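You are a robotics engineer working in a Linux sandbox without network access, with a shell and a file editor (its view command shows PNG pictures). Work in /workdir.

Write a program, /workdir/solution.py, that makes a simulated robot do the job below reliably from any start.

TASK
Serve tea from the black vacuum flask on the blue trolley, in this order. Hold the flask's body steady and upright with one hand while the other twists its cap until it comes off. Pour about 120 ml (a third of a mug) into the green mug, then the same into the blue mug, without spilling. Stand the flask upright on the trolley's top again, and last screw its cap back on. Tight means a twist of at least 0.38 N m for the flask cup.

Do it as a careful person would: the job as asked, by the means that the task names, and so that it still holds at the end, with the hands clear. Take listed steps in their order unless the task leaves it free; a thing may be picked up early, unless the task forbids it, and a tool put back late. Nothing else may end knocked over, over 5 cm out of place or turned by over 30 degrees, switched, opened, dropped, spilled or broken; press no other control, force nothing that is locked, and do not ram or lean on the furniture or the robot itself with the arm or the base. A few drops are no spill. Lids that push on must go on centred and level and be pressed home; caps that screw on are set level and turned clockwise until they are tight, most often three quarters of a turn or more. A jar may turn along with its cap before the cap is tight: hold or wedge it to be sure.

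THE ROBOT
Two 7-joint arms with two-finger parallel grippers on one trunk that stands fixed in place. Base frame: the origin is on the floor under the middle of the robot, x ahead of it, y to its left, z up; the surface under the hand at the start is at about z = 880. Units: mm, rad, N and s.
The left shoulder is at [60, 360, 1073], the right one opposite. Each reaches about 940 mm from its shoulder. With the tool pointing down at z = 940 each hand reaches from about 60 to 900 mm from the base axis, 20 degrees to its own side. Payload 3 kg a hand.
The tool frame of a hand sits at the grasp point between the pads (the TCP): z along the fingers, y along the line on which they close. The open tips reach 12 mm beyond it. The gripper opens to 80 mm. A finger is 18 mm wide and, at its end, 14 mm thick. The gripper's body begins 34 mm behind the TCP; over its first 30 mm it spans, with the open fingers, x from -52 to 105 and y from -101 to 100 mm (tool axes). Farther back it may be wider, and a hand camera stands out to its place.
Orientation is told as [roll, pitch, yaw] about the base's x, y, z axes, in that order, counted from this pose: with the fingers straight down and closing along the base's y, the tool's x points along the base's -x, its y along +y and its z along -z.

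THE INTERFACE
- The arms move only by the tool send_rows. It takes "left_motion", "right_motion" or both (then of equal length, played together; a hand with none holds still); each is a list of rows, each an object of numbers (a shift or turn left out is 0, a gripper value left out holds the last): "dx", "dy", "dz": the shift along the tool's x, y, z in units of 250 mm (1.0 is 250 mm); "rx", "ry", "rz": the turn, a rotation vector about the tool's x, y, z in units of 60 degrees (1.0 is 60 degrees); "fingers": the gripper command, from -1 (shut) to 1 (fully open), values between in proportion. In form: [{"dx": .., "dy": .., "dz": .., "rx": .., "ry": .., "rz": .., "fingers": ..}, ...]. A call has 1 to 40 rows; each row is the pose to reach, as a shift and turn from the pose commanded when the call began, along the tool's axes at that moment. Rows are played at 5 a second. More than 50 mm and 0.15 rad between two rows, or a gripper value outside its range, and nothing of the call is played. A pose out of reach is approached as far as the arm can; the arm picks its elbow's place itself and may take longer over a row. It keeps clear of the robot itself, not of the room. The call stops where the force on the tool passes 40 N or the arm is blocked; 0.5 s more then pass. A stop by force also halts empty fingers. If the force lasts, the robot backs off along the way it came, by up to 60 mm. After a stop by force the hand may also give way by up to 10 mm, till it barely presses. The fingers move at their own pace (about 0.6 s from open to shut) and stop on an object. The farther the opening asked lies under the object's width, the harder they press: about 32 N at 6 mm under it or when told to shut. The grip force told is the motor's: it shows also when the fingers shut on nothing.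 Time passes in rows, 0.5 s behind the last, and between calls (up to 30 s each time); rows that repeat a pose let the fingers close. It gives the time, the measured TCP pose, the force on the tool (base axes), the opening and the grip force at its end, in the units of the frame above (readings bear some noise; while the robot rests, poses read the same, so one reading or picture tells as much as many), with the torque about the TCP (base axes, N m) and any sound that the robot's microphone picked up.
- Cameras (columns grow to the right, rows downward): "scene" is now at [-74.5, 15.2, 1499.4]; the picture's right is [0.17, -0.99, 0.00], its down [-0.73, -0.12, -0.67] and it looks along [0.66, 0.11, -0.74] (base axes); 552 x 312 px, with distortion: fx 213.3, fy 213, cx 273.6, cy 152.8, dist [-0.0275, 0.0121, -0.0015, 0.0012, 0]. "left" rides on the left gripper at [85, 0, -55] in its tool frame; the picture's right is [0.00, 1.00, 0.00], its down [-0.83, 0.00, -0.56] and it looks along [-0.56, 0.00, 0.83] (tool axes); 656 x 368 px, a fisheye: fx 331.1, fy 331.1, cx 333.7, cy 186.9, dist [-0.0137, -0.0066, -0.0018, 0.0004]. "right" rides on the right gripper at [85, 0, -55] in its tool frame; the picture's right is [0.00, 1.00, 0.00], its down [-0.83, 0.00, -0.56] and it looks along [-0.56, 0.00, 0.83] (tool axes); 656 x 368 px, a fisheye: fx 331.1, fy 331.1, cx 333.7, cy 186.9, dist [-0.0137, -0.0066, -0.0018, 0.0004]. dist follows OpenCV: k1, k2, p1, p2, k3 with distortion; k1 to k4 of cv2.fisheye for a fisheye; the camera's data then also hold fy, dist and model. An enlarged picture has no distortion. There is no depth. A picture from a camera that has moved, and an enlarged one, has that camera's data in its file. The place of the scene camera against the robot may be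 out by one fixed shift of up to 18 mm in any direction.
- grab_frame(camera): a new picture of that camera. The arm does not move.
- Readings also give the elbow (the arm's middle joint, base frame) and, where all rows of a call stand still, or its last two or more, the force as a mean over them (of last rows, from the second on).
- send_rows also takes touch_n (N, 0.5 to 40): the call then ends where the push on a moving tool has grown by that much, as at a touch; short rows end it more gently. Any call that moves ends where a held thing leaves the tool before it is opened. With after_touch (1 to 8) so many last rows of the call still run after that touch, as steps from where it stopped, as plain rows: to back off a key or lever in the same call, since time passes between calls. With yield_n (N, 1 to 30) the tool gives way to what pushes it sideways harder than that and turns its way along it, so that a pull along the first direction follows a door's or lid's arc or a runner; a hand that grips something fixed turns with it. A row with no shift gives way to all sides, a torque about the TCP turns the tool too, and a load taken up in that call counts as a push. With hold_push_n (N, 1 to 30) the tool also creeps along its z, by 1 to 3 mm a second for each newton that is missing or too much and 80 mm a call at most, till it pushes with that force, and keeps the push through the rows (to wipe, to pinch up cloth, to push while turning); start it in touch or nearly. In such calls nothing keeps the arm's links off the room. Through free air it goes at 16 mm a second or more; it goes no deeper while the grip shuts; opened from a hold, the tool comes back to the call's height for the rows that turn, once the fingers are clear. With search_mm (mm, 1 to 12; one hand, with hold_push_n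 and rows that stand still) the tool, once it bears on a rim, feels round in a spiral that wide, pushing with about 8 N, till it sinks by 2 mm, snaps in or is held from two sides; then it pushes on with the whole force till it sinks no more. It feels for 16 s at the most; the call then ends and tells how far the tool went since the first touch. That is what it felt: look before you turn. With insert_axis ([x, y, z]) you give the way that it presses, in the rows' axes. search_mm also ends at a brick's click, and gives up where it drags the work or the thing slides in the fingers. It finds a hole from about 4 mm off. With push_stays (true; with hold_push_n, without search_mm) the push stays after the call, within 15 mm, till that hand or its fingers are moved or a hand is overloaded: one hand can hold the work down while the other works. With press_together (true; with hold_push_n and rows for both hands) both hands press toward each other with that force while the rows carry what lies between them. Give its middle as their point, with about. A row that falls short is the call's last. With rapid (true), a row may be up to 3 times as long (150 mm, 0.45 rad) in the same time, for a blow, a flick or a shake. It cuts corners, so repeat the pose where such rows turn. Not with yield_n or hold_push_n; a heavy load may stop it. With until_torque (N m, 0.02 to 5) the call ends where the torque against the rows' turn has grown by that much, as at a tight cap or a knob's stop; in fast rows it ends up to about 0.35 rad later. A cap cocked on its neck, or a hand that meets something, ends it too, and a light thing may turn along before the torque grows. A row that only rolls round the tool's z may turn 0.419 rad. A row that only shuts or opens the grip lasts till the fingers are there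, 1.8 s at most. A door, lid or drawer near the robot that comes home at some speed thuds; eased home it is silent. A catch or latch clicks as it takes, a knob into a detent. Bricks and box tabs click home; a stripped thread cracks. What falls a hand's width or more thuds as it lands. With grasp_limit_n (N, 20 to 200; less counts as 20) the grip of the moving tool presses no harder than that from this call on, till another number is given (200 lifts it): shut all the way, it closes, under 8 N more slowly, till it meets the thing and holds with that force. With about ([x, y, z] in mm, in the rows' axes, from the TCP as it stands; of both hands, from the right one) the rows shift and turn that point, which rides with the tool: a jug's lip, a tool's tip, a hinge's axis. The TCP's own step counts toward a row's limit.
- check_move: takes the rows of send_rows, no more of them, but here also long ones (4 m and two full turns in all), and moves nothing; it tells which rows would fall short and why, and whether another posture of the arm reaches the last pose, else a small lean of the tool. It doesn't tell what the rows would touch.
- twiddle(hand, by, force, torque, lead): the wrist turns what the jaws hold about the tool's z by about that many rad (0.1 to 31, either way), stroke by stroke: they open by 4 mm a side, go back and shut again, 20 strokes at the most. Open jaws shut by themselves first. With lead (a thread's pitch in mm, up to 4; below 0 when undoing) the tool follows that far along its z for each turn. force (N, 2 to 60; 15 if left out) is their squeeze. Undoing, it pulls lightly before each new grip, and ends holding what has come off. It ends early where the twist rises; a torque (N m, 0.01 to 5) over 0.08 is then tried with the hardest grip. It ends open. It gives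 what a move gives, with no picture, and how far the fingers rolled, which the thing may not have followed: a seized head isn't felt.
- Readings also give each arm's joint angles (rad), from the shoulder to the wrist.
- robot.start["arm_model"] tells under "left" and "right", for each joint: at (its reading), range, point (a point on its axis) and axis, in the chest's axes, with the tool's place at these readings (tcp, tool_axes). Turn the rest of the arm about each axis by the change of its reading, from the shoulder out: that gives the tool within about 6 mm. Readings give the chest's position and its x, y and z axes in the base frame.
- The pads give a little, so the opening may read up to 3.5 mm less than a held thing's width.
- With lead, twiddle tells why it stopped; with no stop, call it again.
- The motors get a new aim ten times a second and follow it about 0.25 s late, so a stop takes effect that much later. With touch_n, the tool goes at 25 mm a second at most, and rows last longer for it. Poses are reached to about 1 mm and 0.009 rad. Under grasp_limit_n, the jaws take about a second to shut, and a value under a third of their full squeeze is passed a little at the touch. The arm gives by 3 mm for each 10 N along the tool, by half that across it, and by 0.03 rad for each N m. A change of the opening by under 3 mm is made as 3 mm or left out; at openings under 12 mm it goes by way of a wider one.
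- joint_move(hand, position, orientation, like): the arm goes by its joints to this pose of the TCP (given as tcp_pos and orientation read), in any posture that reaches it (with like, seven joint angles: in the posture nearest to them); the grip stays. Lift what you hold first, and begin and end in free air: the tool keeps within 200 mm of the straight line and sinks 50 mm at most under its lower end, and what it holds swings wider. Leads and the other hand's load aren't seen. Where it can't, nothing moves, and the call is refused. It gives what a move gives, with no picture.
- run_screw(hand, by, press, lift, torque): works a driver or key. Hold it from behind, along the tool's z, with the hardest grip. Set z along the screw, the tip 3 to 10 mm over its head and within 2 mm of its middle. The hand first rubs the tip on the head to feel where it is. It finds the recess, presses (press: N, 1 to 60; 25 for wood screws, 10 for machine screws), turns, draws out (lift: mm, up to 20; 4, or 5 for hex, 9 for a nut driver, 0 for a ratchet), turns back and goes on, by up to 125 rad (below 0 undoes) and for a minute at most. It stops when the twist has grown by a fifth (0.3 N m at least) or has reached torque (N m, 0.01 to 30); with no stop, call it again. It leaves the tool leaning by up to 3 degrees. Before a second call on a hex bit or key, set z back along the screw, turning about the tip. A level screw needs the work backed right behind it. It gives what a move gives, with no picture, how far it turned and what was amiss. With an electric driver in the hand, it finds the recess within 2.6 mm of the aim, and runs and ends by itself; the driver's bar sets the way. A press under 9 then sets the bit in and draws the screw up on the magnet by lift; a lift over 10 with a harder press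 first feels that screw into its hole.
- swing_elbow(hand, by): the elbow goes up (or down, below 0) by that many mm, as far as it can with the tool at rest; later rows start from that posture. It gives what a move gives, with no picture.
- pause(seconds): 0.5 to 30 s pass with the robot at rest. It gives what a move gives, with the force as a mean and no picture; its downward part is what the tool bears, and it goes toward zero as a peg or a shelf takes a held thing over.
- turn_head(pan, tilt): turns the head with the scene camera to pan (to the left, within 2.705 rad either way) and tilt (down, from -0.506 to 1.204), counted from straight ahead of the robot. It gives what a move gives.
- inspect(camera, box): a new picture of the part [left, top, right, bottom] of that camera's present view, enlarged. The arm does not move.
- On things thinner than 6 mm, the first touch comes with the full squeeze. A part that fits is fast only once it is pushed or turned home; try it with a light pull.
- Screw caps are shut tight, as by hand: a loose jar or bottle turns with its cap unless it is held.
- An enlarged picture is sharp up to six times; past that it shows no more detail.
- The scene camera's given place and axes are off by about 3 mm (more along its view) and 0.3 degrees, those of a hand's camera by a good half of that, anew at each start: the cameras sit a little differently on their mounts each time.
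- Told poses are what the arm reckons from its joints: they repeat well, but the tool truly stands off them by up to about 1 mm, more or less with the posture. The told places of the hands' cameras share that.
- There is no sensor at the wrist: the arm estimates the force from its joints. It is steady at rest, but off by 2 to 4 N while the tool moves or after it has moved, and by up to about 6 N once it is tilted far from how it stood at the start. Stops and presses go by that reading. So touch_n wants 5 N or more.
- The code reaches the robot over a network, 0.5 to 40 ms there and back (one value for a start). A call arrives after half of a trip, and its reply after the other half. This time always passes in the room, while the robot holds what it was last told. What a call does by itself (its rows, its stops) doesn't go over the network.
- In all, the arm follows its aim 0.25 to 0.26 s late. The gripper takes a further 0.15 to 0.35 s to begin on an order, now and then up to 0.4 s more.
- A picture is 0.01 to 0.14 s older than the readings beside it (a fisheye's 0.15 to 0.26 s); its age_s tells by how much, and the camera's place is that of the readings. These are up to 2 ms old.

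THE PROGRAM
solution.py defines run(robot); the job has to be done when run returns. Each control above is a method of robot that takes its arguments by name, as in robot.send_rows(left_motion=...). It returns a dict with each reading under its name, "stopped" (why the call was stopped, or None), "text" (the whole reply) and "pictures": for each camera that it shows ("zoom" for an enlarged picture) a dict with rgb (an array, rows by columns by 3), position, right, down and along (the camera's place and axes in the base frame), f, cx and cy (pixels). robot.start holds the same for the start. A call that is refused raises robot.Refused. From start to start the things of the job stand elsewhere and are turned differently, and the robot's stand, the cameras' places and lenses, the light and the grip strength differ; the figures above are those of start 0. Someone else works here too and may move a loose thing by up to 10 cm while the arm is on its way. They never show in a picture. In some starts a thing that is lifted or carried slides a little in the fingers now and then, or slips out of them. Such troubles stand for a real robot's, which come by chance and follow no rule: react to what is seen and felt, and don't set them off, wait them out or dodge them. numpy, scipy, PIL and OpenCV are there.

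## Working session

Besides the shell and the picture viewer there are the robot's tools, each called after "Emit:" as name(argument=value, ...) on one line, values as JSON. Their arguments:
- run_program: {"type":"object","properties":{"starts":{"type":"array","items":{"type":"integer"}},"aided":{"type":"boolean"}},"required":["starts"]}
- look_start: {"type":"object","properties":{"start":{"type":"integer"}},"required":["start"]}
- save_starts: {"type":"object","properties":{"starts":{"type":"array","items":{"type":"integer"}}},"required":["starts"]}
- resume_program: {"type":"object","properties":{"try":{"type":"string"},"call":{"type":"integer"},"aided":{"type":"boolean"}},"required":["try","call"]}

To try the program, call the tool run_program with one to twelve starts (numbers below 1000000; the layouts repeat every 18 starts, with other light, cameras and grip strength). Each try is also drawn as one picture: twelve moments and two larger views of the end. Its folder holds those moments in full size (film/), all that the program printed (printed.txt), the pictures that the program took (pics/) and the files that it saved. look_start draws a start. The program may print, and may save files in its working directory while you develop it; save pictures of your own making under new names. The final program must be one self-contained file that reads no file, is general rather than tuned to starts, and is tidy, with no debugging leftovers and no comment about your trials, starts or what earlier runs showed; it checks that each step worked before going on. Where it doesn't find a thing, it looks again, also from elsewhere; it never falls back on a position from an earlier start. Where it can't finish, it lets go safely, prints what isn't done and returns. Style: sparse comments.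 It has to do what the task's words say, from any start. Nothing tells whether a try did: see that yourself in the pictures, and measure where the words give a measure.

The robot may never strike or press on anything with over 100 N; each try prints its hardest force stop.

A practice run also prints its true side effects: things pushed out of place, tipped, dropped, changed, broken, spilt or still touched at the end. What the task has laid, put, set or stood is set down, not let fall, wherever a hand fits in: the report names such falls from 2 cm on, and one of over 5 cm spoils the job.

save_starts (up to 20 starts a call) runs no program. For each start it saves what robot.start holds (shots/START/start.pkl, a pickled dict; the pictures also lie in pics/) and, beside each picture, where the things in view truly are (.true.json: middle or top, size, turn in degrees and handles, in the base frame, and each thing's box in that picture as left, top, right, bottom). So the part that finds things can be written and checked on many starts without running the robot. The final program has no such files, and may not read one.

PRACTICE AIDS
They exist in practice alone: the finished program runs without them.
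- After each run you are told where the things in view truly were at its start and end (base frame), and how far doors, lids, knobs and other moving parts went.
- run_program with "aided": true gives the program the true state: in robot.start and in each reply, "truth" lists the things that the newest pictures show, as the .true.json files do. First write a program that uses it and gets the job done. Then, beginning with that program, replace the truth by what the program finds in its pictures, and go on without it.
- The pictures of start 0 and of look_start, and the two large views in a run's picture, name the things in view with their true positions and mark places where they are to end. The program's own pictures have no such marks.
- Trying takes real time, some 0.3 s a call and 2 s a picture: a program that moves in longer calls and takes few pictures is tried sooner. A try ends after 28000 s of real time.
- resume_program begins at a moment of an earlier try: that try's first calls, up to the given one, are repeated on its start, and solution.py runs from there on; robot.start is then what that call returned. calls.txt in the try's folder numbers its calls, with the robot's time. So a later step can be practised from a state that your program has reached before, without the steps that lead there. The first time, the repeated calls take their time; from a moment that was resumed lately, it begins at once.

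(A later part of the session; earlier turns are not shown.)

```bash
cd /workdir; cat dev/src/d_job.py; cat dev/src/z_spy.py
```

```text
# The robot

class Unfinished(Exception):
    pass


def as_row(base, pose):
    shift, turn = base[1].T @ (pose[0] - base[0]) / 250, rotvec(base[1].T @ pose[1]) / np.radians(60)
    return dict(zip(("dx", "dy", "dz", "rx", "ry", "rz"), map(float, (*shift, *turn))))


class Body:
    def __init__(self, robot):
        self.robot, self.now, self.mounts = robot, robot.start, {}
        self.arms = {hand: Arm(robot.start, hand) for hand in ("left", "right")}
        for hand in self.arms:
            self.calibrated(hand, robot.start["pictures"][hand])

    def call(self, name, **args):
        reply = getattr(self.robot, name)(**args)
        if "left_tcp_pos" in reply:
            self.now = reply
        return reply

    def read(self, hand, key):
        return np.array(self.now[f"{hand}_{key}"], float)

    def joints(self, hand):
        return self.read(hand, "joint angles")

    def pose(self, hand):
        turn = Rotation.from_euler("xyz", self.read(hand, "orientation"))
        return self.read(hand, "tcp_pos"), turn.as_matrix() @ HOME_AXES

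    def holds(self, hand):
        return 60 < self.read(hand, "opening") < 77

    def calibrated(self, camera, picture):
        pic = {**picture, **{k: np.array(picture[k], float) for k in ("position", "right", "down", "along")}}
        if camera in self.arms:
            tool, opening = self.pose(camera), self.read(camera, "opening")
            if self.mounts.get(camera) is None and opening > 78:
                self.mounts[camera] = mount_shift({**pic, "position": placed(CAMERA, tool)}, tool, opening)
            if self.mounts.get(camera) is not None:
                pic["position"] = placed(CAMERA + self.mounts[camera], tool)
        return pic

    def look(self, camera):
        self.call("pause", seconds=0.5)
        return self.calibrated(camera, self.call("grab_frame", camera=camera)["pictures"][camera])

    def zoom(self, camera, box):
        return self.calibrated(camera, self.call("inspect", camera=camera, box=box)["pictures"]["zoom"])

    def send(self, hand, rows, **args):
        return self.call("send_rows", **{f"{hand}_motion": rows}, **args)["stopped"]

    def play(self, hand, poses, **args):
        """Moves through the poses; returns why it was stopped, or None."""
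        poses = steps(self.pose(hand), poses[0], 45, 0.13) + poses[1:]
        for k in range(0, len(poses), 40):
            base = self.pose(hand)
            stopped = self.send(hand, [as_row(base, p) for p in poses[k:k + 40]], **args)
            if stopped:
                return stopped
        return None

    def go(self, hand, pose, mm=40.0, rad=0.12, within=4.0):
        for _ in range(3):
            stopped = self.play(hand, steps(self.pose(hand), pose, mm, rad))
            if stopped or close(self.pose(hand), pose, within, within / 100 + 0.003):
                break
        if not close(self.pose(hand), pose, max(within, 4), max(within, 4) / 100):
            raise Unfinished(f"the {hand} hand was held up ({stopped or 'out of reach'})")

    def feel(self, hand, pose, newtons):
        """Moves slowly to the pose; True where it touches something on the way."""
        return bool(self.play(hand, steps(self.pose(hand), pose, 4, 0.04), touch_n=newtons))

    def grip(self, hand, shut):
        self.send(hand, [{"fingers": -1 if shut else 1}] * 2)

    def roll(self, wrist, step=0.38, rise=0.0, **args):
        """Turns the left hand about its own axis until its last joint reads the given angle."""
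        turn = (self.joints("left")[6] - wrist) / np.radians(60)
        n = int(np.clip(np.ceil(abs(turn) * np.radians(60) / step), 1, 40))
        return self.send("left", [{"rz": turn * k / n, "dz": -rise / 250 * k / n} for k in range(1, n + 1)], **args)


# The job

class TeaService(Body):
    def __init__(self, robot):
        super().__init__(robot)
        self.trolley = self.lookout = self.home = None
        self.hold, self.last_tilt = Hold(), FIRST_TILT
        self.flask_lifted = self.cap_lifted = False

    def flask(self):
        return self.hold.flask(self.pose("right"))

    def cap_in_reach(self, xy):
        return cap_in_reach(self.arms["left"], self.joints("left"), self.trolley, xy)

    def park_left(self):
        self.go("left", self.lookout, within=20)

    def aim_left(self, target, distances, obstacles, dislike, tried):
        """Takes the left camera to a view of the target from a side not tried yet."""
        def cost(bearing, eye):
            return dislike(bearing, eye) + 3 * sum(abs(bearing - b) < 0.5 for b in tried)
        view = plan_view(self.arms["left"], self.joints("left"), self.pose("left"), target, distances, obstacles, cost)
        if view:
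            tried.append(view[0])
            self.play("left", steps(self.pose("left"), view[1], 40, 0.12))
        return view is not None

    def look_round(self, xy, tried):
        """A picture of a place on the top, past the right arm."""
        target, obstacles = self.trolley.point(xy, 60), self.hold.balls(self.arms["right"], self.joints("right"))

        def hidden(_, eye):
            return max(0.0, -ball_gap(np.c_[np.linspace(target, eye, 12), np.full(12, 45)], obstacles)) / 20
        self.aim_left(target, [450, 510], obstacles, hidden, tried)
        return self.look("left")

    # Finding things

    def find_trolley(self):
        for pan in (0.0, 0.5, -0.5):
            self.call("turn_head", pan=pan, tilt=0.72)
            found = trolley_in(self.look("scene"), 600 * heading(pan) + ROUGH_TOP * UP, 600)
            if found:
                break
        else:
            raise Unfinished("the trolley is not in sight")
        trolley = self.trolley = Trolley(*found)
        self.lookout = view_pose(trolley.point(trolley.centre, 40), -np.pi / 2, 540, np.radians(62), np.radians(27))
        self.go("right", (trolley.point(trolley.centre - [80, 320], 450), self.pose("right")[1]), within=30)
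        self.park_left()
        pic = self.look("left")
        trolley.centre, trolley.turn = trolley_in(pic, trolley.point(trolley.centre), 400) or found
        rims = [fit_rim(self.zoom("left", box_round(pic, rim, 65)), rim) for rim in self.note_mugs(pic).values()]
        heights = [rim[2] - RIM_H for rim, share in rims if share > 0.7]
        trolley.top = np.mean(heights or [trolley.top])

    def note_mugs(self, pic):
        seen = mugs_in(pic, self.trolley.point(self.trolley.centre, RIM_H), 310)
        seen = {colour: rim for colour, rim in seen.items() if self.trolley.overhang(rim[:2]) < 15}
        self.trolley.mugs.update({colour: rim[:2] for colour, rim in seen.items()})
        return seen

    def mugs_moved(self, before):
        return any(apart(self.trolley.mugs[colour], xy) > 10 for colour, xy in before.items())

    def find_mugs(self):
        """Looks for both mugs, from the lookout and then from elsewhere; returns those seen."""
        seen, tried = set(self.note_mugs(self.look("left"))), {colour: [] for colour in COLOURS}
        for colour in COLOURS * 3:
            if colour not in seen:
                near = self.trolley.mugs.get(colour, self.trolley.centre)
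                seen |= set(self.note_mugs(self.look_round(near, tried[colour])))
        if any(tried.values()):
            self.park_left()
        if len(self.trolley.mugs) < len(COLOURS):
            raise Unfinished("a mug is not in sight")
        return seen

    def find_flask(self, by_hand, tried):
        trolley = self.trolley
        if by_hand:
            pic = self.look_round(trolley.centre, tried)
            self.park_left()
        else:
            pic = self.zoom("scene", box_round(self.look("scene"), trolley.point(trolley.centre, 80), 380))
        places = trolley.places(trolley.centre, 4, -15)
        return flask_from_above(pic, np.c_[places, np.full(len(places), trolley.top)])

    # Taking, carrying and standing the flask

    def take_flask(self):
        foot, tried = None, []
        for attempt in range(8):
            if foot is None:
                foot = self.find_flask(attempt % 2, tried)
            if foot is not None:
                foot = self.reach_for_flask(foot)
            if self.holds("right"):
                self.home = self.flask()[0][:2]
                return
        raise Unfinished("the flask was not found or could not be gripped")

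    def reach_for_flask(self, foot):
        """Tries to grip the flask from the side; returns where it was last seen, or None."""
        trolley, arm, mugs = self.trolley, self.arms["right"], dict(self.trolley.mugs)
        plan = plan_grasp(arm, trolley, foot[:2])
        if plan is None:
            return None
        azimuth, standoff = plan
        tool = Hold().tool(upright(foot[:2], trolley.top, azimuth))
        room, entry = min(10, hand_gap(trolley, tool, standoff) - 5), backed(tool, standoff)
        posture = arm.trace(SIDE_POSTURE, [entry, raised(entry, 150), raised(entry, 290)])
        self.call("joint_move", hand="right", position=list(raised(entry, 290)[0]), orientation=[0, -np.pi / 2, azimuth],
                  like=list(SIDE_POSTURE if posture is None else posture[-1]))
        self.go("right", raised(entry, 150), mm=30)
        self.note_mugs(self.look("left"))
        if not self.mugs_moved(mugs):
            self.go("right", entry, mm=25)
            for distance, leeway in ((75, 45), (9, 15)):
                expected, foot = foot, flask_ahead(self.look("right"), foot, 140)
                if foot is None or apart(foot, expected) > leeway:
                    break
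                tool = Hold().tool(upright(foot[:2], trolley.top, azimuth))
                if hand_gap(trolley, tool, standoff) < room:
                    break
                self.go("right", backed(tool, max(distance, 55)), mm=25, within=1.0)
            else:
                if not self.feel("right", backed(tool, 9), 9) and self.close_on_flask():
                    return foot
                self.grip("right", False)
                self.go("right", backed(tool, 55), mm=10)
            self.go("right", entry, mm=25)
        self.go("right", raised(entry, 290))
        return foot

    def close_on_flask(self):
        """Centres the open right hand on the standing flask and grips it."""
        pic, tool = self.look("right"), self.pose("right")
        point, axis, clear = flask_in_hand(pic, tool)
        if clear < 0.45:
            return False
        self.hold = Hold()
        standing = upright(placed(point - 48 * axis, tool)[:2], self.trolley.top, bearing_of(tool[1][:, 2]))
        self.go("right", self.hold.tool(standing), mm=5, rad=0.04, within=0.8)
        self.grip("right", True)
        return self.holds("right")

    def check_hold(self):
        pic = self.look("right")
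        if not self.holds("right"):
            raise Unfinished("the flask has left the hand")
        point, axis, clear = flask_in_hand(pic, self.pose("right"))
        if clear > 0.45:
            self.hold = Hold(self.hold.height, point[2], np.arcsin(axis[2]))

    def move_flask(self, poses):
        return self.play("right", [self.hold.tool(f) for f in poses])

    def carry(self, poses):
        """Moves the flask a little at a time. Where it slips, it is stood, gripped anew and False is returned."""
        self.flask_lifted = True
        loads = [-self.read("right", "wrist_force")[2]]
        for k in range(0, len(poses), 2):
            stopped = self.move_flask(poses[k:k + 2])
            loads.append(-self.read("right", "wrist_force")[2])
            if stopped or loads[-1] < max(loads[-4:]) - 6.5 or not self.holds("right"):
                self.hold = self.hold.slid(np.clip(self.flask()[0][2] - self.trolley.top, 0, CLEARANCE))
                self.stand_nearby()
                return False
        if not close(self.flask(), poses[-1], 12, 0.08):
            raise Unfinished("the right arm could not follow its path")
        return True

    def way_to_stand(self, near, suits):
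        self.check_hold()
        spot = plan_stand(self.arms["right"], self.joints("right"), self.trolley, self.hold, self.flask(), near, suits)
        if spot is None:
            raise Unfinished("there is no free place for the flask")
        return spot, carry_path(self.trolley, self.hold, self.flask(), raised(spot, CLEARANCE))[0]

    def put_down(self, spot):
        """Lowers the flask until the top bears it, lets it settle and grips it again."""
        self.check_hold()
        self.go("right", self.hold.tool(raised(spot, CLEARANCE)), mm=6, rad=0.04, within=1.5)
        p, R = self.pose("right")
        lowest, before = (self.trolley.point(p[:2], GRIP_H - 7), R), np.inf
        while before - self.pose("right")[0][2] > 3:
            before = self.pose("right")[0][2]
            if not self.feel("right", lowest, 6) and before == p[2]:
                raise Unfinished("the flask did not meet the top")
        self.flask_lifted = False
        self.grip("right", False)
        if not self.close_on_flask():
            raise Unfinished("the flask could not be gripped again")

    def stand_nearby(self):
        spot, way = self.way_to_stand(self.flask()[0][:2], lambda _: True)
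        self.move_flask(way)
        self.put_down(spot)

    def stand_flask(self):
        """Stands the flask near its old place, where the left hand can work the cap."""
        for _ in range(6):
            self.find_mugs()
            mugs = dict(self.trolley.mugs)
            spot, way = self.way_to_stand(self.home, self.cap_in_reach)
            if self.carry(way):
                self.note_mugs(self.look("left"))
                if not self.mugs_moved(mugs):
                    return self.put_down(spot)
        raise Unfinished("the flask could not be carried to a free place")

    # The cap

    def over_cap(self, seat, height):
        """The left hand's pose at a height over the cap's seat, turned as it is now."""
        return seat[0] + height * UP, down_axes(bearing_of(self.pose("left")[1][:, 0]))

    def grip_cap(self, seat, height):
        self.go("left", self.over_cap(seat, height), mm=3, within=1.0)
        self.grip("left", True)
        if not self.holds("left"):
            raise Unfinished("the cap is not between the fingers")

    def cap_is_held(self):
        return self.holds("left") and not cap_hangs_low(self.look("left"), self.pose("left"))

    def open_flask(self):
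        self.find_trolley()
        self.find_mugs()
        self.take_flask()
        if not self.cap_in_reach(self.home):
            self.stand_flask()
        seat = cap_pose(self.trolley, self.flask()[0][:2])
        self.go("left", raised(seat, 80))
        self.go("left", raised(seat, 48), within=1.0)
        if self.feel("left", seat, 10):
            raise Unfinished("the fingers do not pass the cap")
        self.twist_off(seat)
        self.roll(WRIST_MIDDLE)
        self.park_left()

    def twist_off(self, seat):
        """Unscrews the cap, starting with open fingers round it, and lifts it clear of the neck."""
< truncated lines 337-345 >
...fted = True
                self.play("left", steps(self.pose("left"), self.over_cap(seat, 76), 8, 0.05))
                if self.cap_is_held():
                    return
                if self.holds("left"):
                    self.feel("left", self.over_cap(seat, 0), 6)
                self.cap_lifted = False
                self.grip("left", False)
                if self.feel("left", self.over_cap(seat, 4), 10):
                    raise Unfinished("the cap has slipped and lies askew")
            else:
                self.send("left", [{"dz": 5 / 250}])
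                self.grip("left", False)
        raise Unfinished("the cap does not come off")

    def seat_cap(self):
        """Lowers the held cap over the neck; returns its seat, or None where it does not go down."""
        xy = self.flask()[0][:2]
        self.go("left", mouth_view(self.trolley, xy))
        pic = self.zoom("left", box_round(self.look("left"), self.trolley.point(xy, FLASK_H), 50))
        shift = mouth_shift(pic, upright(xy, self.trolley.top, 0), lattice(around(14, 0.4), around(14, 0.4), [0]))
        seat = cap_pose(self.trolley, xy if shift is None else xy + shift[:2])
        self.go("left", raised(seat, 80), mm=20)
        self.roll(WRIST_ANTICLOCKWISE)
        self.go("left", self.over_cap(seat, 74), within=0.8)
        touched = self.feel("left", self.over_cap(seat, -8), 6)
        if touched and self.pose("left")[0][2] < seat[0][2] + 22:
            return seat
        self.go("left", self.over_cap(seat, 85), mm=10)
        self.roll(WRIST_MIDDLE)
        return None

    def twist(self):
        return (self.read("left", "wrist_torque")[2] - self.read("right", "wrist_torque")[2]) / 2

    def twist_on(self, seat):
        """Turns the seated cap clockwise until it is tight; False where it binds too early to be on its thread."""
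        turned, slack = 0.0, self.twist()
        for _ in range(5):
            before = self.joints("left")[6]
            bound = self.roll(WRIST_CLOCKWISE, step=0.105, hold_push_n=5, until_torque=0.3)
            turned += before - self.joints("left")[6]
            if bound and turned < np.pi:
                return False
            if bound:
                hardest = 0.0
                for _ in range(12):
                    self.send("left", [{"rz": 0.06}] * 2)
                    hardest = max(hardest, self.twist() - slack)
                    if hardest > 0.58:
                        break
                if hardest > 0.46:
                    print(f"Cap: turned {np.degrees(turned):.0f} degrees, tightened with {hardest:.2f} N m")
                    return True
            self.grip("left", False)
            self.roll(WRIST_ANTICLOCKWISE)
            slack = self.twist()
            self.grip_cap(seat, 1)
        raise Unfinished("the cap does not get tight")

    def close_flask(self):
        for _ in range(4):
            if not self.holds("left"):
                raise Unfinished("the cap has left the hand")
            seat = self.seat_cap()
            if seat is None:
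                continue
            self.cap_lifted = False
            if self.twist_on(seat):
                return
            self.grip("left", False)
            self.twist_off(seat)
            self.roll(WRIST_MIDDLE)
        raise Unfinished("the cap does not go on level")

    # Pouring

    def fill(self, colour):
        arm, tried = self.arms["right"], []
        for _ in range(8):
            if colour not in self.find_mugs():
                raise Unfinished("the mug is not in sight")
            self.check_hold()
            mugs = dict(self.trolley.mugs)
            plan = plan_pour(arm, self.joints("right"), self.trolley, self.hold, self.flask(), mugs[colour])
            if plan is None:
                raise Unfinished("the mug is out of reach")
            pour, path = plan
            if not self.carry(carry_path(self.trolley, self.hold, self.flask(), pour.at(0))[0]):
                continue
            self.note_mugs(self.look("left"))
            if self.mugs_moved(mugs) or not self.carry(pour.between(0, FIRST_TILT, 3.6)):
                continue

            def off_side(bearing, _):
                aside = abs(wrapped(bearing - pour.bearing - np.pi))
                return 0.6 * abs(aside - 0.7) + 2 * (aside > 1.8)
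            obstacles, amount = np.vstack([self.hold.balls(arm, q) for q in path[6:]]), None
            if self.aim_left(self.trolley.point(mugs[colour], 60), [360, 420, 480], obstacles, off_side, tried):
                pic = self.look("left")
                if colour in self.note_mugs(pic) and not self.mugs_moved(mugs):
                    amount = self.pour_portion(pour, pic, self.trolley.mugs[colour])
            self.park_left()
            self.move_flask(pour.between(FIRST_TILT, 0, 3.2))
            if amount is not None:
                print(f"The {colour} mug: {amount:.0f} ml")
                if abs(amount - PORTION) > 25:
                    raise Unfinished("the amount is not right")
                return
        raise Unfinished("the flask could not be brought over the mug")

    def aim_lip(self, pour, rim, box):
        """The pour set right for how the flask now sits in the hand and where its mouth is seen."""
        self.check_hold()
        shift = mouth_shift(self.zoom("left", box), self.flask(), lattice(around(3, 1), around(3, 1), around(30, 0.5)))
        if shift is not None and abs(shift[2]) > 3:
            self.hold = self.hold.slid(-shift[2])
        return Pour(self.trolley, self.hold, rim[:2], pour.bearing, pour.hand_side)

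    def pour_portion(self, pour, pic, mug):
        """Pours from the first tilt and back to it; returns what is in the mug, or None where it was lost from view."""
        box = box_round(pic, self.trolley.point(mug, 75), 85)
        zoom = self.zoom("left", box)
        rim, share = fit_rim(zoom, self.trolley.point(mug, RIM_H))
        if share < 0.6:
            return None
        self.check_hold()
        pour = Pour(self.trolley, self.hold, rim[:2], pour.bearing, pour.hand_side)
        amount, tilt, aimed = tea_in(zoom, rim), FIRST_TILT, False
        for _ in range(3):
            if amount is None or amount > PORTION - 14 or self.last_tilt >= LAST_TILT:
                break
            start = max(tilt, self.last_tilt - (4 if aimed else 8))
            self.move_flask(pour.between(tilt, start, 2.5))
            tilt, before, then, rate = start, amount, self.now["t"] - 1, 0.0
            while tilt < LAST_TILT:
                if tilt >= 70 and not aimed and rate < 3:
                    pour, aimed = self.aim_lip(pour, rim, box), True
                amount = self.tea_now(rim, box)
                if amount is None:
                    break
                amount = max(amount, before)
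                rate = (amount - before) / max(0.3, self.now["t"] - then)
                before, then = amount, self.now["t"]
                if amount + 0.35 * rate > PORTION - 12:
                    break
                tilt += tilt_step(tilt, amount, rate)
                if self.move_flask([pour.at(tilt)]) or not self.holds("right"):
                    break
            self.last_tilt, tilt = tilt, max(FIRST_TILT, tilt - 12)
            self.move_flask(pour.between(self.last_tilt, tilt, 4))
            self.call("pause", seconds=1)
            amount = self.tea_now(rim, box)
        self.move_flask(pour.between(tilt, FIRST_TILT, 3))
        return amount

    def tea_now(self, rim, box):
        pic = self.zoom("left", box)
        seen, share = fit_rim(pic, rim)
        return tea_in(pic, rim) if share > 0.35 and apart(seen[:2], rim[:2]) < 6 else None

    # The end

    def lay_cap_down(self):
        trolley, obstacles = self.trolley, self.hold.balls(self.arms["right"], self.joints("right"))
        for xy in trolley.places(trolley.centre + [-100, 100], 20, 45):
            pose = trolley.point(xy, CAP_H - CAP_DEPTH), down_axes(np.pi / 2)
            skin = placed(np.vstack([HAND_SKIN, rings([(CAP_R, CAP_H - CAP_DEPTH)], 12)]), pose)
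            if trolley.gap(skin) > 15 and ball_gap(np.c_[skin, np.zeros(len(skin))], obstacles) > 40:
                self.go("left", raised(pose, 300))
                self.go("left", raised(pose, 50), mm=20)
                self.feel("left", raised(pose, -6), 6)
                return
        raise Unfinished("there is no free place for the cap")

    def clear_left(self):
        if self.cap_lifted and self.holds("left"):
            self.lay_cap_down()
        self.grip("left", False)
        p, R = self.pose("left")
        self.go("left", (np.r_[p[:2], max(p[2], ROUGH_TOP + 330)], R), mm=15, within=30)

    def clear_right(self):
        if self.flask_lifted and self.holds("right"):
            self.stand_nearby()
        if self.holds("right"):
            foot = self.flask()[0]
            self.grip("right", False)
            self.go("right", backed(self.pose("right"), 85), mm=8)
            pic = self.look("right")
            self.go("right", raised(self.pose("right"), 150), mm=25, within=30)
            if not self.cap_lifted and flask_ahead(pic, foot, 40) is None:
                raise Unfinished("the flask is not seen standing with its cap on")


def tilt_step(tilt, amount, rate):
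    """Degrees to tilt further: briskly until the tea runs, then to keep up a thin stream."""
    if amount == 0:
        return 4.0 if tilt < 66 else 2.0 if tilt < 74 else 1.0
    wanted = np.clip((PORTION - amount) / 4, 6, 14)
    return float(np.clip((wanted - rate) / 16 + wanted / 30, 0, 1))


def run(robot):
    job = TeaService(robot)
    left_undone = ["take the cap off", *(f"pour into the {colour} mug" for colour in COLOURS), "stand the flask",
                   "screw the cap on", "take the right hand away", "take the left hand away"]

    def done(step, action, *args):
        try:
            action(*args)
        except (Unfinished, robot.Refused) as why:
            print(f"Could not {step}: {why}")
            return False
        left_undone.remove(step)
        return True

    if done("take the cap off", job.open_flask):
        all(done(f"pour into the {colour} mug", job.fill, colour) for colour in COLOURS)
        if done("stand the flask", job.stand_flask):
            done("screw the cap on", job.close_flask)
    done("take the left hand away", job.clear_left)
    done("take the right hand away", job.clear_right)
    print("Not done: " + "; ".join(left_undone) if left_undone else "Tea is served.")


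# ---- development wrapper
import pickle as _pickle, traceback as _tb
np.set_printoptions(precision=2, suppress=True, linewidth=200)
_out = open('dev.txt', 'w')
def _say(*a): print(*a, file=_out); _out.flush()
class Spy:
    def __init__(self, robot):
        self.r = robot; self.start = robot.start; self.Refused = robot.Refused
        self.n = 0; self.last = {}; self.rel = {}; self.log = []; self.t = 0
        self.note('start', robot.start, {})
    def __getattr__(self, name):
        def f(**a):
            r = getattr(self.r, name)(**a); self.n += 1
            self.note(name, r, a)
            return r
        return f
    def note(self, name, r, a):
        if r.get('stopped'): _say(f'      #{self.n} {name} t={r.get("t")} STOP', r['stopped'][:120])
        for l in r['text'].split('\n'):
            if not l.startswith(('left','right','chest','head','t:','stopped','truth')) and l.strip() and name not in ('grab_frame', 'inspect', 'start'): _say(f'      #{self.n} TEXT', l[:200])
        if 'left_tcp_pos' not in r: return
        self.t = r['t']
        self.log.append({k: v for k, v in r.items() if k not in ('pictures', 'text', 'arm_model')} | {'n': self.n, 'call': name, 'args': a})
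        T = r.get('truth') or []
        ms = [t for t in T if t['name'] == 'enamel mug']
        for t in T:
            if 'centre' not in t: continue
            key = t['name']
            if key == 'enamel mug':
                if len(ms) != 2: continue
                key += str(ms.index(t))
            c = np.array(t['centre'])
            hand = {'vacuum flask': 'right', 'flask cup': 'left'}.get(key)
            if hand and r[hand + '_gripper_force'] > 5 and 55 < r[hand + '_opening'] < 76:
                R = Rotation.from_euler('xyz', r[hand + '_orientation']).as_matrix() @ HOME_AXES; rel = R.T @ (c - r[hand + '_tcp_pos'])
                if key not in self.rel or np.linalg.norm(rel - self.rel[key]) > 2.5:
                    _say(f'      #{self.n} t={r["t"]} HELD {key} {rel} tilt {t.get("tilt")} at {c} open {r[hand + "_opening"]} force {r[hand + "_gripper_force"]}'); self.rel[key] = rel
                self.last[key] = c
            else:
                self.rel.pop(key, None)
                if key not in self.last or np.linalg.norm(c - self.last[key]) > 4:
                    _say(f'      #{self.n} t={r["t"]} {"MOVED" if key in self.last else "AT"} {key} {self.last.get(key)} -> {c} yaw {t.get("yaw")} tilt {t.get("tilt")}; L {r["left_tcp_pos"]} R {r["right_tcp_pos"]}'); self.last[key] = c
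_spy = [None]
def _fmt(v):
    if isinstance(v, (float, np.floating)): return f'{v:.2f}'
    if isinstance(v, (tuple, list)): return '(' + ', '.join(map(_fmt, v[:4])) + ')'
    if isinstance(v, dict): return '{' + ', '.join(f'{k}: {_fmt(x)}' for k, x in v.items()) + '}'
    if isinstance(v, Pour): return f'Pour{np.degrees([v.bearing, v.hand_side])}'
    if isinstance(v, np.ndarray) and v.ndim > 1: return '..'
    return str(v)
def _wrap(f, name, enter=False):
    def g(*a, **k):
        if enter: _say(f'#{_spy[0].n} t={_spy[0].t} > {name}')
        try: r = f(*a, **k)
        except Exception as e:
            if enter: _say(f'#{_spy[0].n} ! {name} {e!r}')
            raise
        if not enter or r is not None: _say(f'   #{_spy[0].n} t={_spy[0].t} {name} = {_fmt(r)}')
        return r
    return g
for _n in ('mount_shift', 'trolley_in', 'mugs_in', 'flask_from_above', 'flask_ahead', 'flask_in_hand', 'mouth_shift', 'cap_hangs_low', 'plan_grasp', 'plan_stand', 'plan_pour', 'plan_view'):
    globals()[_n] = _wrap(globals()[_n], _n)
_ts = tilt_step
def tilt_step(tilt, amount, rate):
    s = _ts(tilt, amount, rate); _say(f'   #{_spy[0].n} t={_spy[0].t} tilt {tilt:.1f} ml {amount:.0f} rate {rate:.0f} step {s:.2f}'); return s
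for _n in ('find_trolley', 'find_mugs', 'take_flask', 'reach_for_flask', 'close_on_flask', 'carry', 'put_down', 'stand_nearby', 'stand_flask', 'twist_off', 'seat_cap', 'twist_on', 'fill', 'aim_lip', 'pour_portion', 'clear_left', 'clear_right', 'lay_cap_down'):
    setattr(TeaService, _n, _wrap(getattr(TeaService, _n), _n, True))
_fm = TeaService.take_flask
def _take(self):
    _say('top', self.trolley.top); return _fm(self)
TeaService.take_flask = _take
_run = run
def run(robot):
    _spy[0] = spy = Spy(robot)
    try: _run(spy)
    except Exception:
        _say(_tb.format_exc()); raise
    finally: _pickle.dump(spy.log, open('log.pkl', 'wb'))
```

```bash
cd /workdir; sed -n 330,360p dev/src/d_job.py; cd dev; ./build.sh dev; cat build.sh
```

```text
            raise Unfinished("the fingers do not pass the cap")
        self.twist_off(seat)
        self.roll(WRIST_MIDDLE)
        self.park_left()

    def twist_off(self, seat):
        """Unscrews the cap, starting with open fingers round it, and lifts it clear of the neck."""
        for stroke in range(8):
            self.roll(WRIST_CLOCKWISE)
            self.grip_cap(seat, 3 if stroke else 0)
            self.roll(WRIST_CLOCKWISE + 0.3, step=0.05)
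            self.roll(WRIST_ANTICLOCKWISE, step=0.3, rise=2.4)
            before = self.pose("left")[0][2]
            self.send("left", [{"dz": -2.5 / 250}, {"dz": -5 / 250}])
            if self.pose("left")[0][2] - before > 3:
                self.cap_lifted = True
                self.play("left", steps(self.pose("left"), self.over_cap(seat, 76), 8, 0.05))
                if self.cap_is_held():
                    return
                if self.holds("left"):
                    self.feel("left", self.over_cap(seat, 0), 6)
                self.cap_lifted = False
                self.grip("left", False)
                if self.feel("left", self.over_cap(seat, 4), 10):
                    raise Unfinished("the cap has slipped and lies askew")
            else:
                self.send("left", [{"dz": 5 / 250}])
                self.grip("left", False)
        raise Unfinished("the cap does not come off")

    def seat_cap(self):
1274 solution.py
dev/src/c_plan.py: 106 121
dev/src/c_plan.py: 227 121
dev/src/d_job.py: 205 121
#!/bin/sh
cd /workdir/dev/src
if [ "$1" = dev ]; then cat a_*.py b_*.py c_*.py d_*.py z_*.py > ../../solution.py; else cat a_*.py b_*.py c_*.py d_*.py > ../../solution.py; fi
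cd /workdir; python3 -m pyflakes solution.py 2>/dev/null; python3 -c "import ast; ast.parse(open('solution.py').read())"; wc -l solution.py; awk 'length > 120 {print FILENAME": "FNR" "length}' dev/src/[a-d]_*.py
```

Emit:
run_program(starts=[1], aided=true)

```text
start 1: the program ran to its end; ended at 251 s after 288 calls; force stops 0; side effects: hoist flask/cap is still touched; picture: runs/013_start1/film.png
truly, at the start (base frame, mm): vacuum flask middle [463.0, -77.0, 1002.0], turned 34.0 degrees; enamel mug middle [386.0, 125.0, 923.0], turned -122.0 degrees; enamel mug middle [610.0, 123.0, 923.0], turned -64.0 degrees; hoist trolley top top [600.0, -20.0, 883.0], turned 90.0 degrees; flask cup middle [463.0, -77.0, 1102.0], turned 34.0 degrees
truly, at the end (base frame, mm): vacuum flask middle [463.0, -77.0, 1002.0], turned 35.0 degrees; enamel mug middle [386.0, 125.0, 923.0], turned -122.0 degrees; enamel mug middle [610.0, 123.0, 923.0], turned -65.0 degrees; hoist trolley top top [600.0, -20.0, 883.0], turned 90.0 degrees; flask cup middle [652.0, -48.0, 1207.0], turned 24.0 degrees
The green mug: 114 ml
The blue mug: 124 ml
Could not screw the cap on: the cap does not go on level
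Could not take the left hand away: the left hand was held up (out of reach)
Not done: screw the cap on; take the left hand away
```

```bash
cd /workdir; cat runs/013_start1/dev.txt
```

```text
      #0 t=0.0 AT vacuum flask None -> [ 463.  -77. 1002.] yaw 34.0 tilt 0; L [529.5, 215.7, 1331.7] R [576.7, -263.4, 1319.1]
      #0 t=0.0 AT enamel mug0 None -> [386. 125. 923.] yaw -122.0 tilt 0; L [529.5, 215.7, 1331.7] R [576.7, -263.4, 1319.1]
      #0 t=0.0 AT enamel mug1 None -> [610. 123. 923.] yaw -64.0 tilt 0; L [529.5, 215.7, 1331.7] R [576.7, -263.4, 1319.1]
      #0 t=0.0 AT flask cup None -> [ 463.  -77. 1102.] yaw 34.0 tilt 0; L [529.5, 215.7, 1331.7] R [576.7, -263.4, 1319.1]
   #0 t=0.0 mount_shift = [ 0.2  0.2 -0.7]
   #0 t=0.0 mount_shift = [-1.3 -0.8  1.3]
#0 t=0.0 > find_trolley
   #3 t=2.6 trolley_in = ([606. -30.], 0.00)
   #7 t=8.3 trolley_in = ([599. -19.], 0.00)
   #7 t=8.3 mugs_in = {blue: [604.07 137.95 959.2 ], green: [393.74 139.04 959.2 ]}
#9 t=8.3 > find_mugs
   #11 t=9.8 mugs_in = {blue: [604.18 139.09 964.35], green: [396.06 140.04 964.35]}
   #11 t=9.8 find_mugs = {'blue', 'green'}
top 885.1497320794347
#11 t=9.8 > take_flask
   #14 t=10.8 flask_from_above = [454.   -86.   885.15]
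#14 t=10.8 > reach_for_flask
   #14 t=10.8 plan_grasp = (1.57, 210.00)
   #18 t=17.2 mugs_in = {blue: [604.04 139.03 964.35], green: [396.43 139.8  964.35]}
   #21 t=20.2 flask_ahead = [465.   -73.   885.15]
   #24 t=23.1 flask_ahead = [463.5  -76.   885.15]
#26 t=26.8 > close_on_flask
   #28 t=27.8 flask_in_hand = ([ 0.    1.92 13.67], [-1.    0.01  0.  ], 0.79)
      #30 t=30.9 HELD vacuum flask [ 3.1  -0.11  5.2 ] tilt 0 at [ 463.  -77. 1002.] open 71.9 force 43.3
   #30 t=30.9 close_on_flask = True
   #30 t=30.9 reach_for_flask = [463.5  -76.   885.15]
#33 t=37.0 > twist_off
      #36 t=40.6 HELD flask cup [0.92 0.73 6.7 ] tilt 0 at [ 463.  -77. 1102.] open 72.2 force 43.0
      #44 t=53.7 HELD flask cup [-1.17  0.72  8.7 ] tilt 0 at [ 462.  -77. 1104.] open 72.2 force 42.9
   #50 t=62.7 cap_hangs_low = False
#52 t=67.1 > fill
#52 t=67.1 > find_mugs
   #54 t=68.1 mugs_in = {blue: [604.33 138.85 964.35], green: [396.41 139.87 964.35]}
   #54 t=68.1 find_mugs = {'blue', 'green'}
   #56 t=69.2 flask_in_hand = ([0.   0.31 4.86], [-1.    0.   -0.01], 0.83)
   #56 t=69.2 plan_pour = (Pour[80. 45.], ..)
#56 t=69.2 > carry
   #64 t=77.4 carry = True
   #66 t=78.5 mugs_in = {blue: [604.19 138.8  964.35], green: [396.44 139.85 964.35]}
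#66 t=78.5 > carry
   #73 t=85.2 carry = True
   #73 t=85.2 plan_view = (-2.44, ([ 494.94  222.55 1263.56], ..))
   #76 t=88.4 mugs_in = {green: [396.98 141.48 964.35]}
#76 t=88.4 > pour_portion
   #79 t=89.5 flask_in_hand = ([0.   0.21 4.99], [-1.    0.   -0.01], 0.76)
   #81 t=90.5 tilt 50.0 ml 0 rate 0 step 4.00
   #83 t=91.2 tilt 54.0 ml 0 rate 0 step 4.00
   #85 t=92.0 tilt 58.0 ml 0 rate 0 step 4.00
   #87 t=92.7 tilt 62.0 ml 0 rate 0 step 4.00
   #89 t=93.6 tilt 66.0 ml 0 rate 0 step 2.00
   #91 t=94.4 tilt 68.0 ml 0 rate 0 step 2.00
#92 t=95.1 > aim_lip
   #94 t=96.1 flask_in_hand = ([0.   0.1  5.12], [-1. -0. -0.], 0.77)
   #95 t=96.1 mouth_shift = None
   #95 t=96.1 aim_lip = Pour[80. 45.]
   #96 t=96.1 tilt 70.0 ml 0 rate 0 step 2.00
   #98 t=97.2 tilt 72.0 ml 0 rate 0 step 2.00
   #100 t=98.0 tilt 74.0 ml 0 rate 0 step 1.00
   #102 t=98.7 tilt 75.0 ml 0 rate 0 step 1.00
   #104 t=99.5 tilt 76.0 ml 0 rate 0 step 1.00
   #106 t=100.2 tilt 77.0 ml 0 rate 0 step 1.00
   #108 t=100.9 tilt 78.0 ml 0 rate 0 step 1.00
   #110 t=101.7 tilt 79.0 ml 0 rate 0 step 1.00
   #112 t=102.4 tilt 80.0 ml 0 rate 0 step 1.00
   #114 t=103.2 tilt 81.0 ml 0 rate 0 step 1.00
   #116 t=103.9 tilt 82.0 ml 0 rate 0 step 1.00
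   #118 t=104.7 tilt 83.0 ml 7 rate 9 step 0.81
   #120 t=105.4 tilt 83.8 ml 21 rate 20 step 0.08
   #122 t=106.2 tilt 83.9 ml 41 rate 25 step 0.00
   #124 t=106.9 tilt 83.9 ml 48 rate 10 step 0.71
   #126 t=107.7 tilt 84.6 ml 59 rate 13 step 0.51
   #128 t=108.4 tilt 85.1 ml 69 rate 15 step 0.27
   #130 t=109.2 tilt 85.4 ml 83 rate 18 step 0.00
   #132 t=109.9 tilt 85.4 ml 89 rate 8 step 0.21
   #138 t=115.4 pour_portion = 113.86
#140 t=121.3 > fill
#140 t=121.3 > find_mugs
   #142 t=122.3 mugs_in = {blue: [604.04 138.88 964.35], green: [396.45 139.85 964.35]}
   #142 t=122.3 find_mugs = {'blue', 'green'}
   #144 t=123.4 flask_in_hand = ([ 0.   -0.42  5.28], [-1.   -0.01  0.01], 0.72)
   #144 t=123.4 plan_pour = (Pour[40. 45.], ..)
#144 t=123.4 > carry
   #152 t=131.4 carry = True
   #154 t=132.4 mugs_in = {blue: [604.06 138.91 964.35], green: [396.45 139.97 964.35]}
#154 t=132.4 > carry
   #161 t=138.8 carry = True
   #161 t=138.8 plan_view = (-1.75, ([ 620.85  234.25 1212.68], ..))
   #164 t=141.4 mugs_in = {blue: [604.73 141.18 964.35], green: [397.47 142.3  964.35]}
#164 t=141.4 > pour_portion
   #167 t=142.5 flask_in_hand = ([0.   0.3  4.87], [-1.    0.   -0.01], 0.67)
#168 t=145.7 > aim_lip
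   #170 t=146.7 flask_in_hand = ([0.   0.2  5.24], [-1. -0. -0.], 0.52)
   #171 t=146.7 mouth_shift = None
   #171 t=146.7 aim_lip = Pour[40. 45.]
   #172 t=146.7 tilt 77.6 ml 0 rate 0 step 1.00
   #174 t=147.8 tilt 78.6 ml 0 rate 0 step 1.00
   #176 t=148.7 tilt 79.6 ml 0 rate 0 step 1.00
   #178 t=149.5 tilt 80.6 ml 0 rate 0 step 1.00
   #180 t=150.2 tilt 81.6 ml 0 rate 0 step 1.00
   #182 t=150.9 tilt 82.6 ml 0 rate 0 step 1.00
   #184 t=151.7 tilt 83.6 ml 0 rate 0 step 1.00
   #186 t=152.4 tilt 84.6 ml 0 rate 0 step 1.00
   #188 t=153.2 tilt 85.6 ml 0 rate 0 step 1.00
   #190 t=154.0 tilt 86.6 ml 0 rate 0 step 1.00
   #192 t=154.7 tilt 87.6 ml 1 rate 1 step 1.00
   #194 t=155.5 tilt 88.6 ml 21 rate 25 step 0.00
   #196 t=156.2 tilt 88.6 ml 42 rate 30 step 0.00
   #198 t=157.0 tilt 88.6 ml 48 rate 7 step 0.88
   #200 t=157.7 tilt 89.5 ml 60 rate 17 step 0.29
   #202 t=158.4 tilt 89.8 ml 73 rate 18 step 0.00
   #204 t=159.2 tilt 89.8 ml 84 rate 15 step 0.00
   #206 t=159.9 tilt 89.8 ml 88 rate 5 step 0.45
   #208 t=160.7 tilt 90.2 ml 99 rate 13 step 0.00
   #210 t=161.4 tilt 90.2 ml 100 rate 2 step 0.47
   #216 t=167.3 pour_portion = 124.45
#218 t=172.6 > stand_flask
#218 t=172.6 > find_mugs
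   #220 t=173.6 mugs_in = {blue: [604.08 139.08 964.35], green: [396.33 139.91 964.35]}
   #220 t=173.6 find_mugs = {'blue', 'green'}
   #222 t=174.7 flask_in_hand = ([0.   0.2  5.49], [-1. -0. -0.], 0.85)
   #222 t=174.7 plan_stand = ([462.91 -76.72 885.15], ..)
#222 t=174.7 > carry
   #226 t=178.7 carry = True
   #228 t=179.7 mugs_in = {blue: [604.04 138.9  964.35], green: [396.33 139.84 964.35]}
#228 t=179.7 > put_down
   #230 t=180.8 flask_in_hand = ([0.   0.31 5.11], [-1.    0.   -0.01], 0.78)
      #232 send_rows t=183.7 STOP stopped in row 7 (right hand): the force on the tool changed by as much as was asked; the commanded pose now lies on the
      #233 send_rows t=184.7 STOP stopped in row 2 (right hand): the force on the tool changed by as much as was asked; the commanded pose now lies on the
#234 t=185.8 > close_on_flask
   #236 t=186.8 flask_in_hand = ([ 0.  -0.   4.5], [-1.    0.   -0.01], 0.83)
      #238 t=189.1 HELD vacuum flask [ 3.3  -0.09  4.3 ] tilt 0 at [ 463.  -77. 1002.] open 71.6 force 43.1
   #238 t=189.1 close_on_flask = True
#238 t=189.1 > seat_cap
   #242 t=192.4 mouth_shift = [2.8 0.  0. ]
      #248 send_rows t=200.1 STOP stopped in row 8 (left hand): the force on the tool changed by as much as was asked; the commanded pose now lies on the 
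#250 t=203.5 > seat_cap
   #254 t=206.0 mouth_shift = [2.8 0.4 0. ]
      #258 send_rows t=212.7 STOP stopped in row 8 (left hand): the force on the tool changed by as much as was asked; the commanded pose now lies on the 
#260 t=216.2 > seat_cap
   #264 t=218.7 mouth_shift = [2.8 0.  0. ]
      #268 send_rows t=225.0 STOP stopped in row 8 (left hand): the force on the tool changed by as much as was asked; the commanded pose now lies on the 
#270 t=228.3 > seat_cap
   #274 t=230.8 mouth_shift = [2.8 0.4 0. ]
      #278 send_rows t=237.4 STOP stopped in row 8 (left hand): the force on the tool changed by as much as was asked; the commanded pose now lies on the 
#280 t=240.7 > clear_left
#280 t=240.7 > lay_cap_down
#283 ! lay_cap_down Unfinished('the left hand was held up (out of reach)')
#283 ! clear_left Unfinished('the left hand was held up (out of reach)')
#283 t=243.9 > clear_right
```

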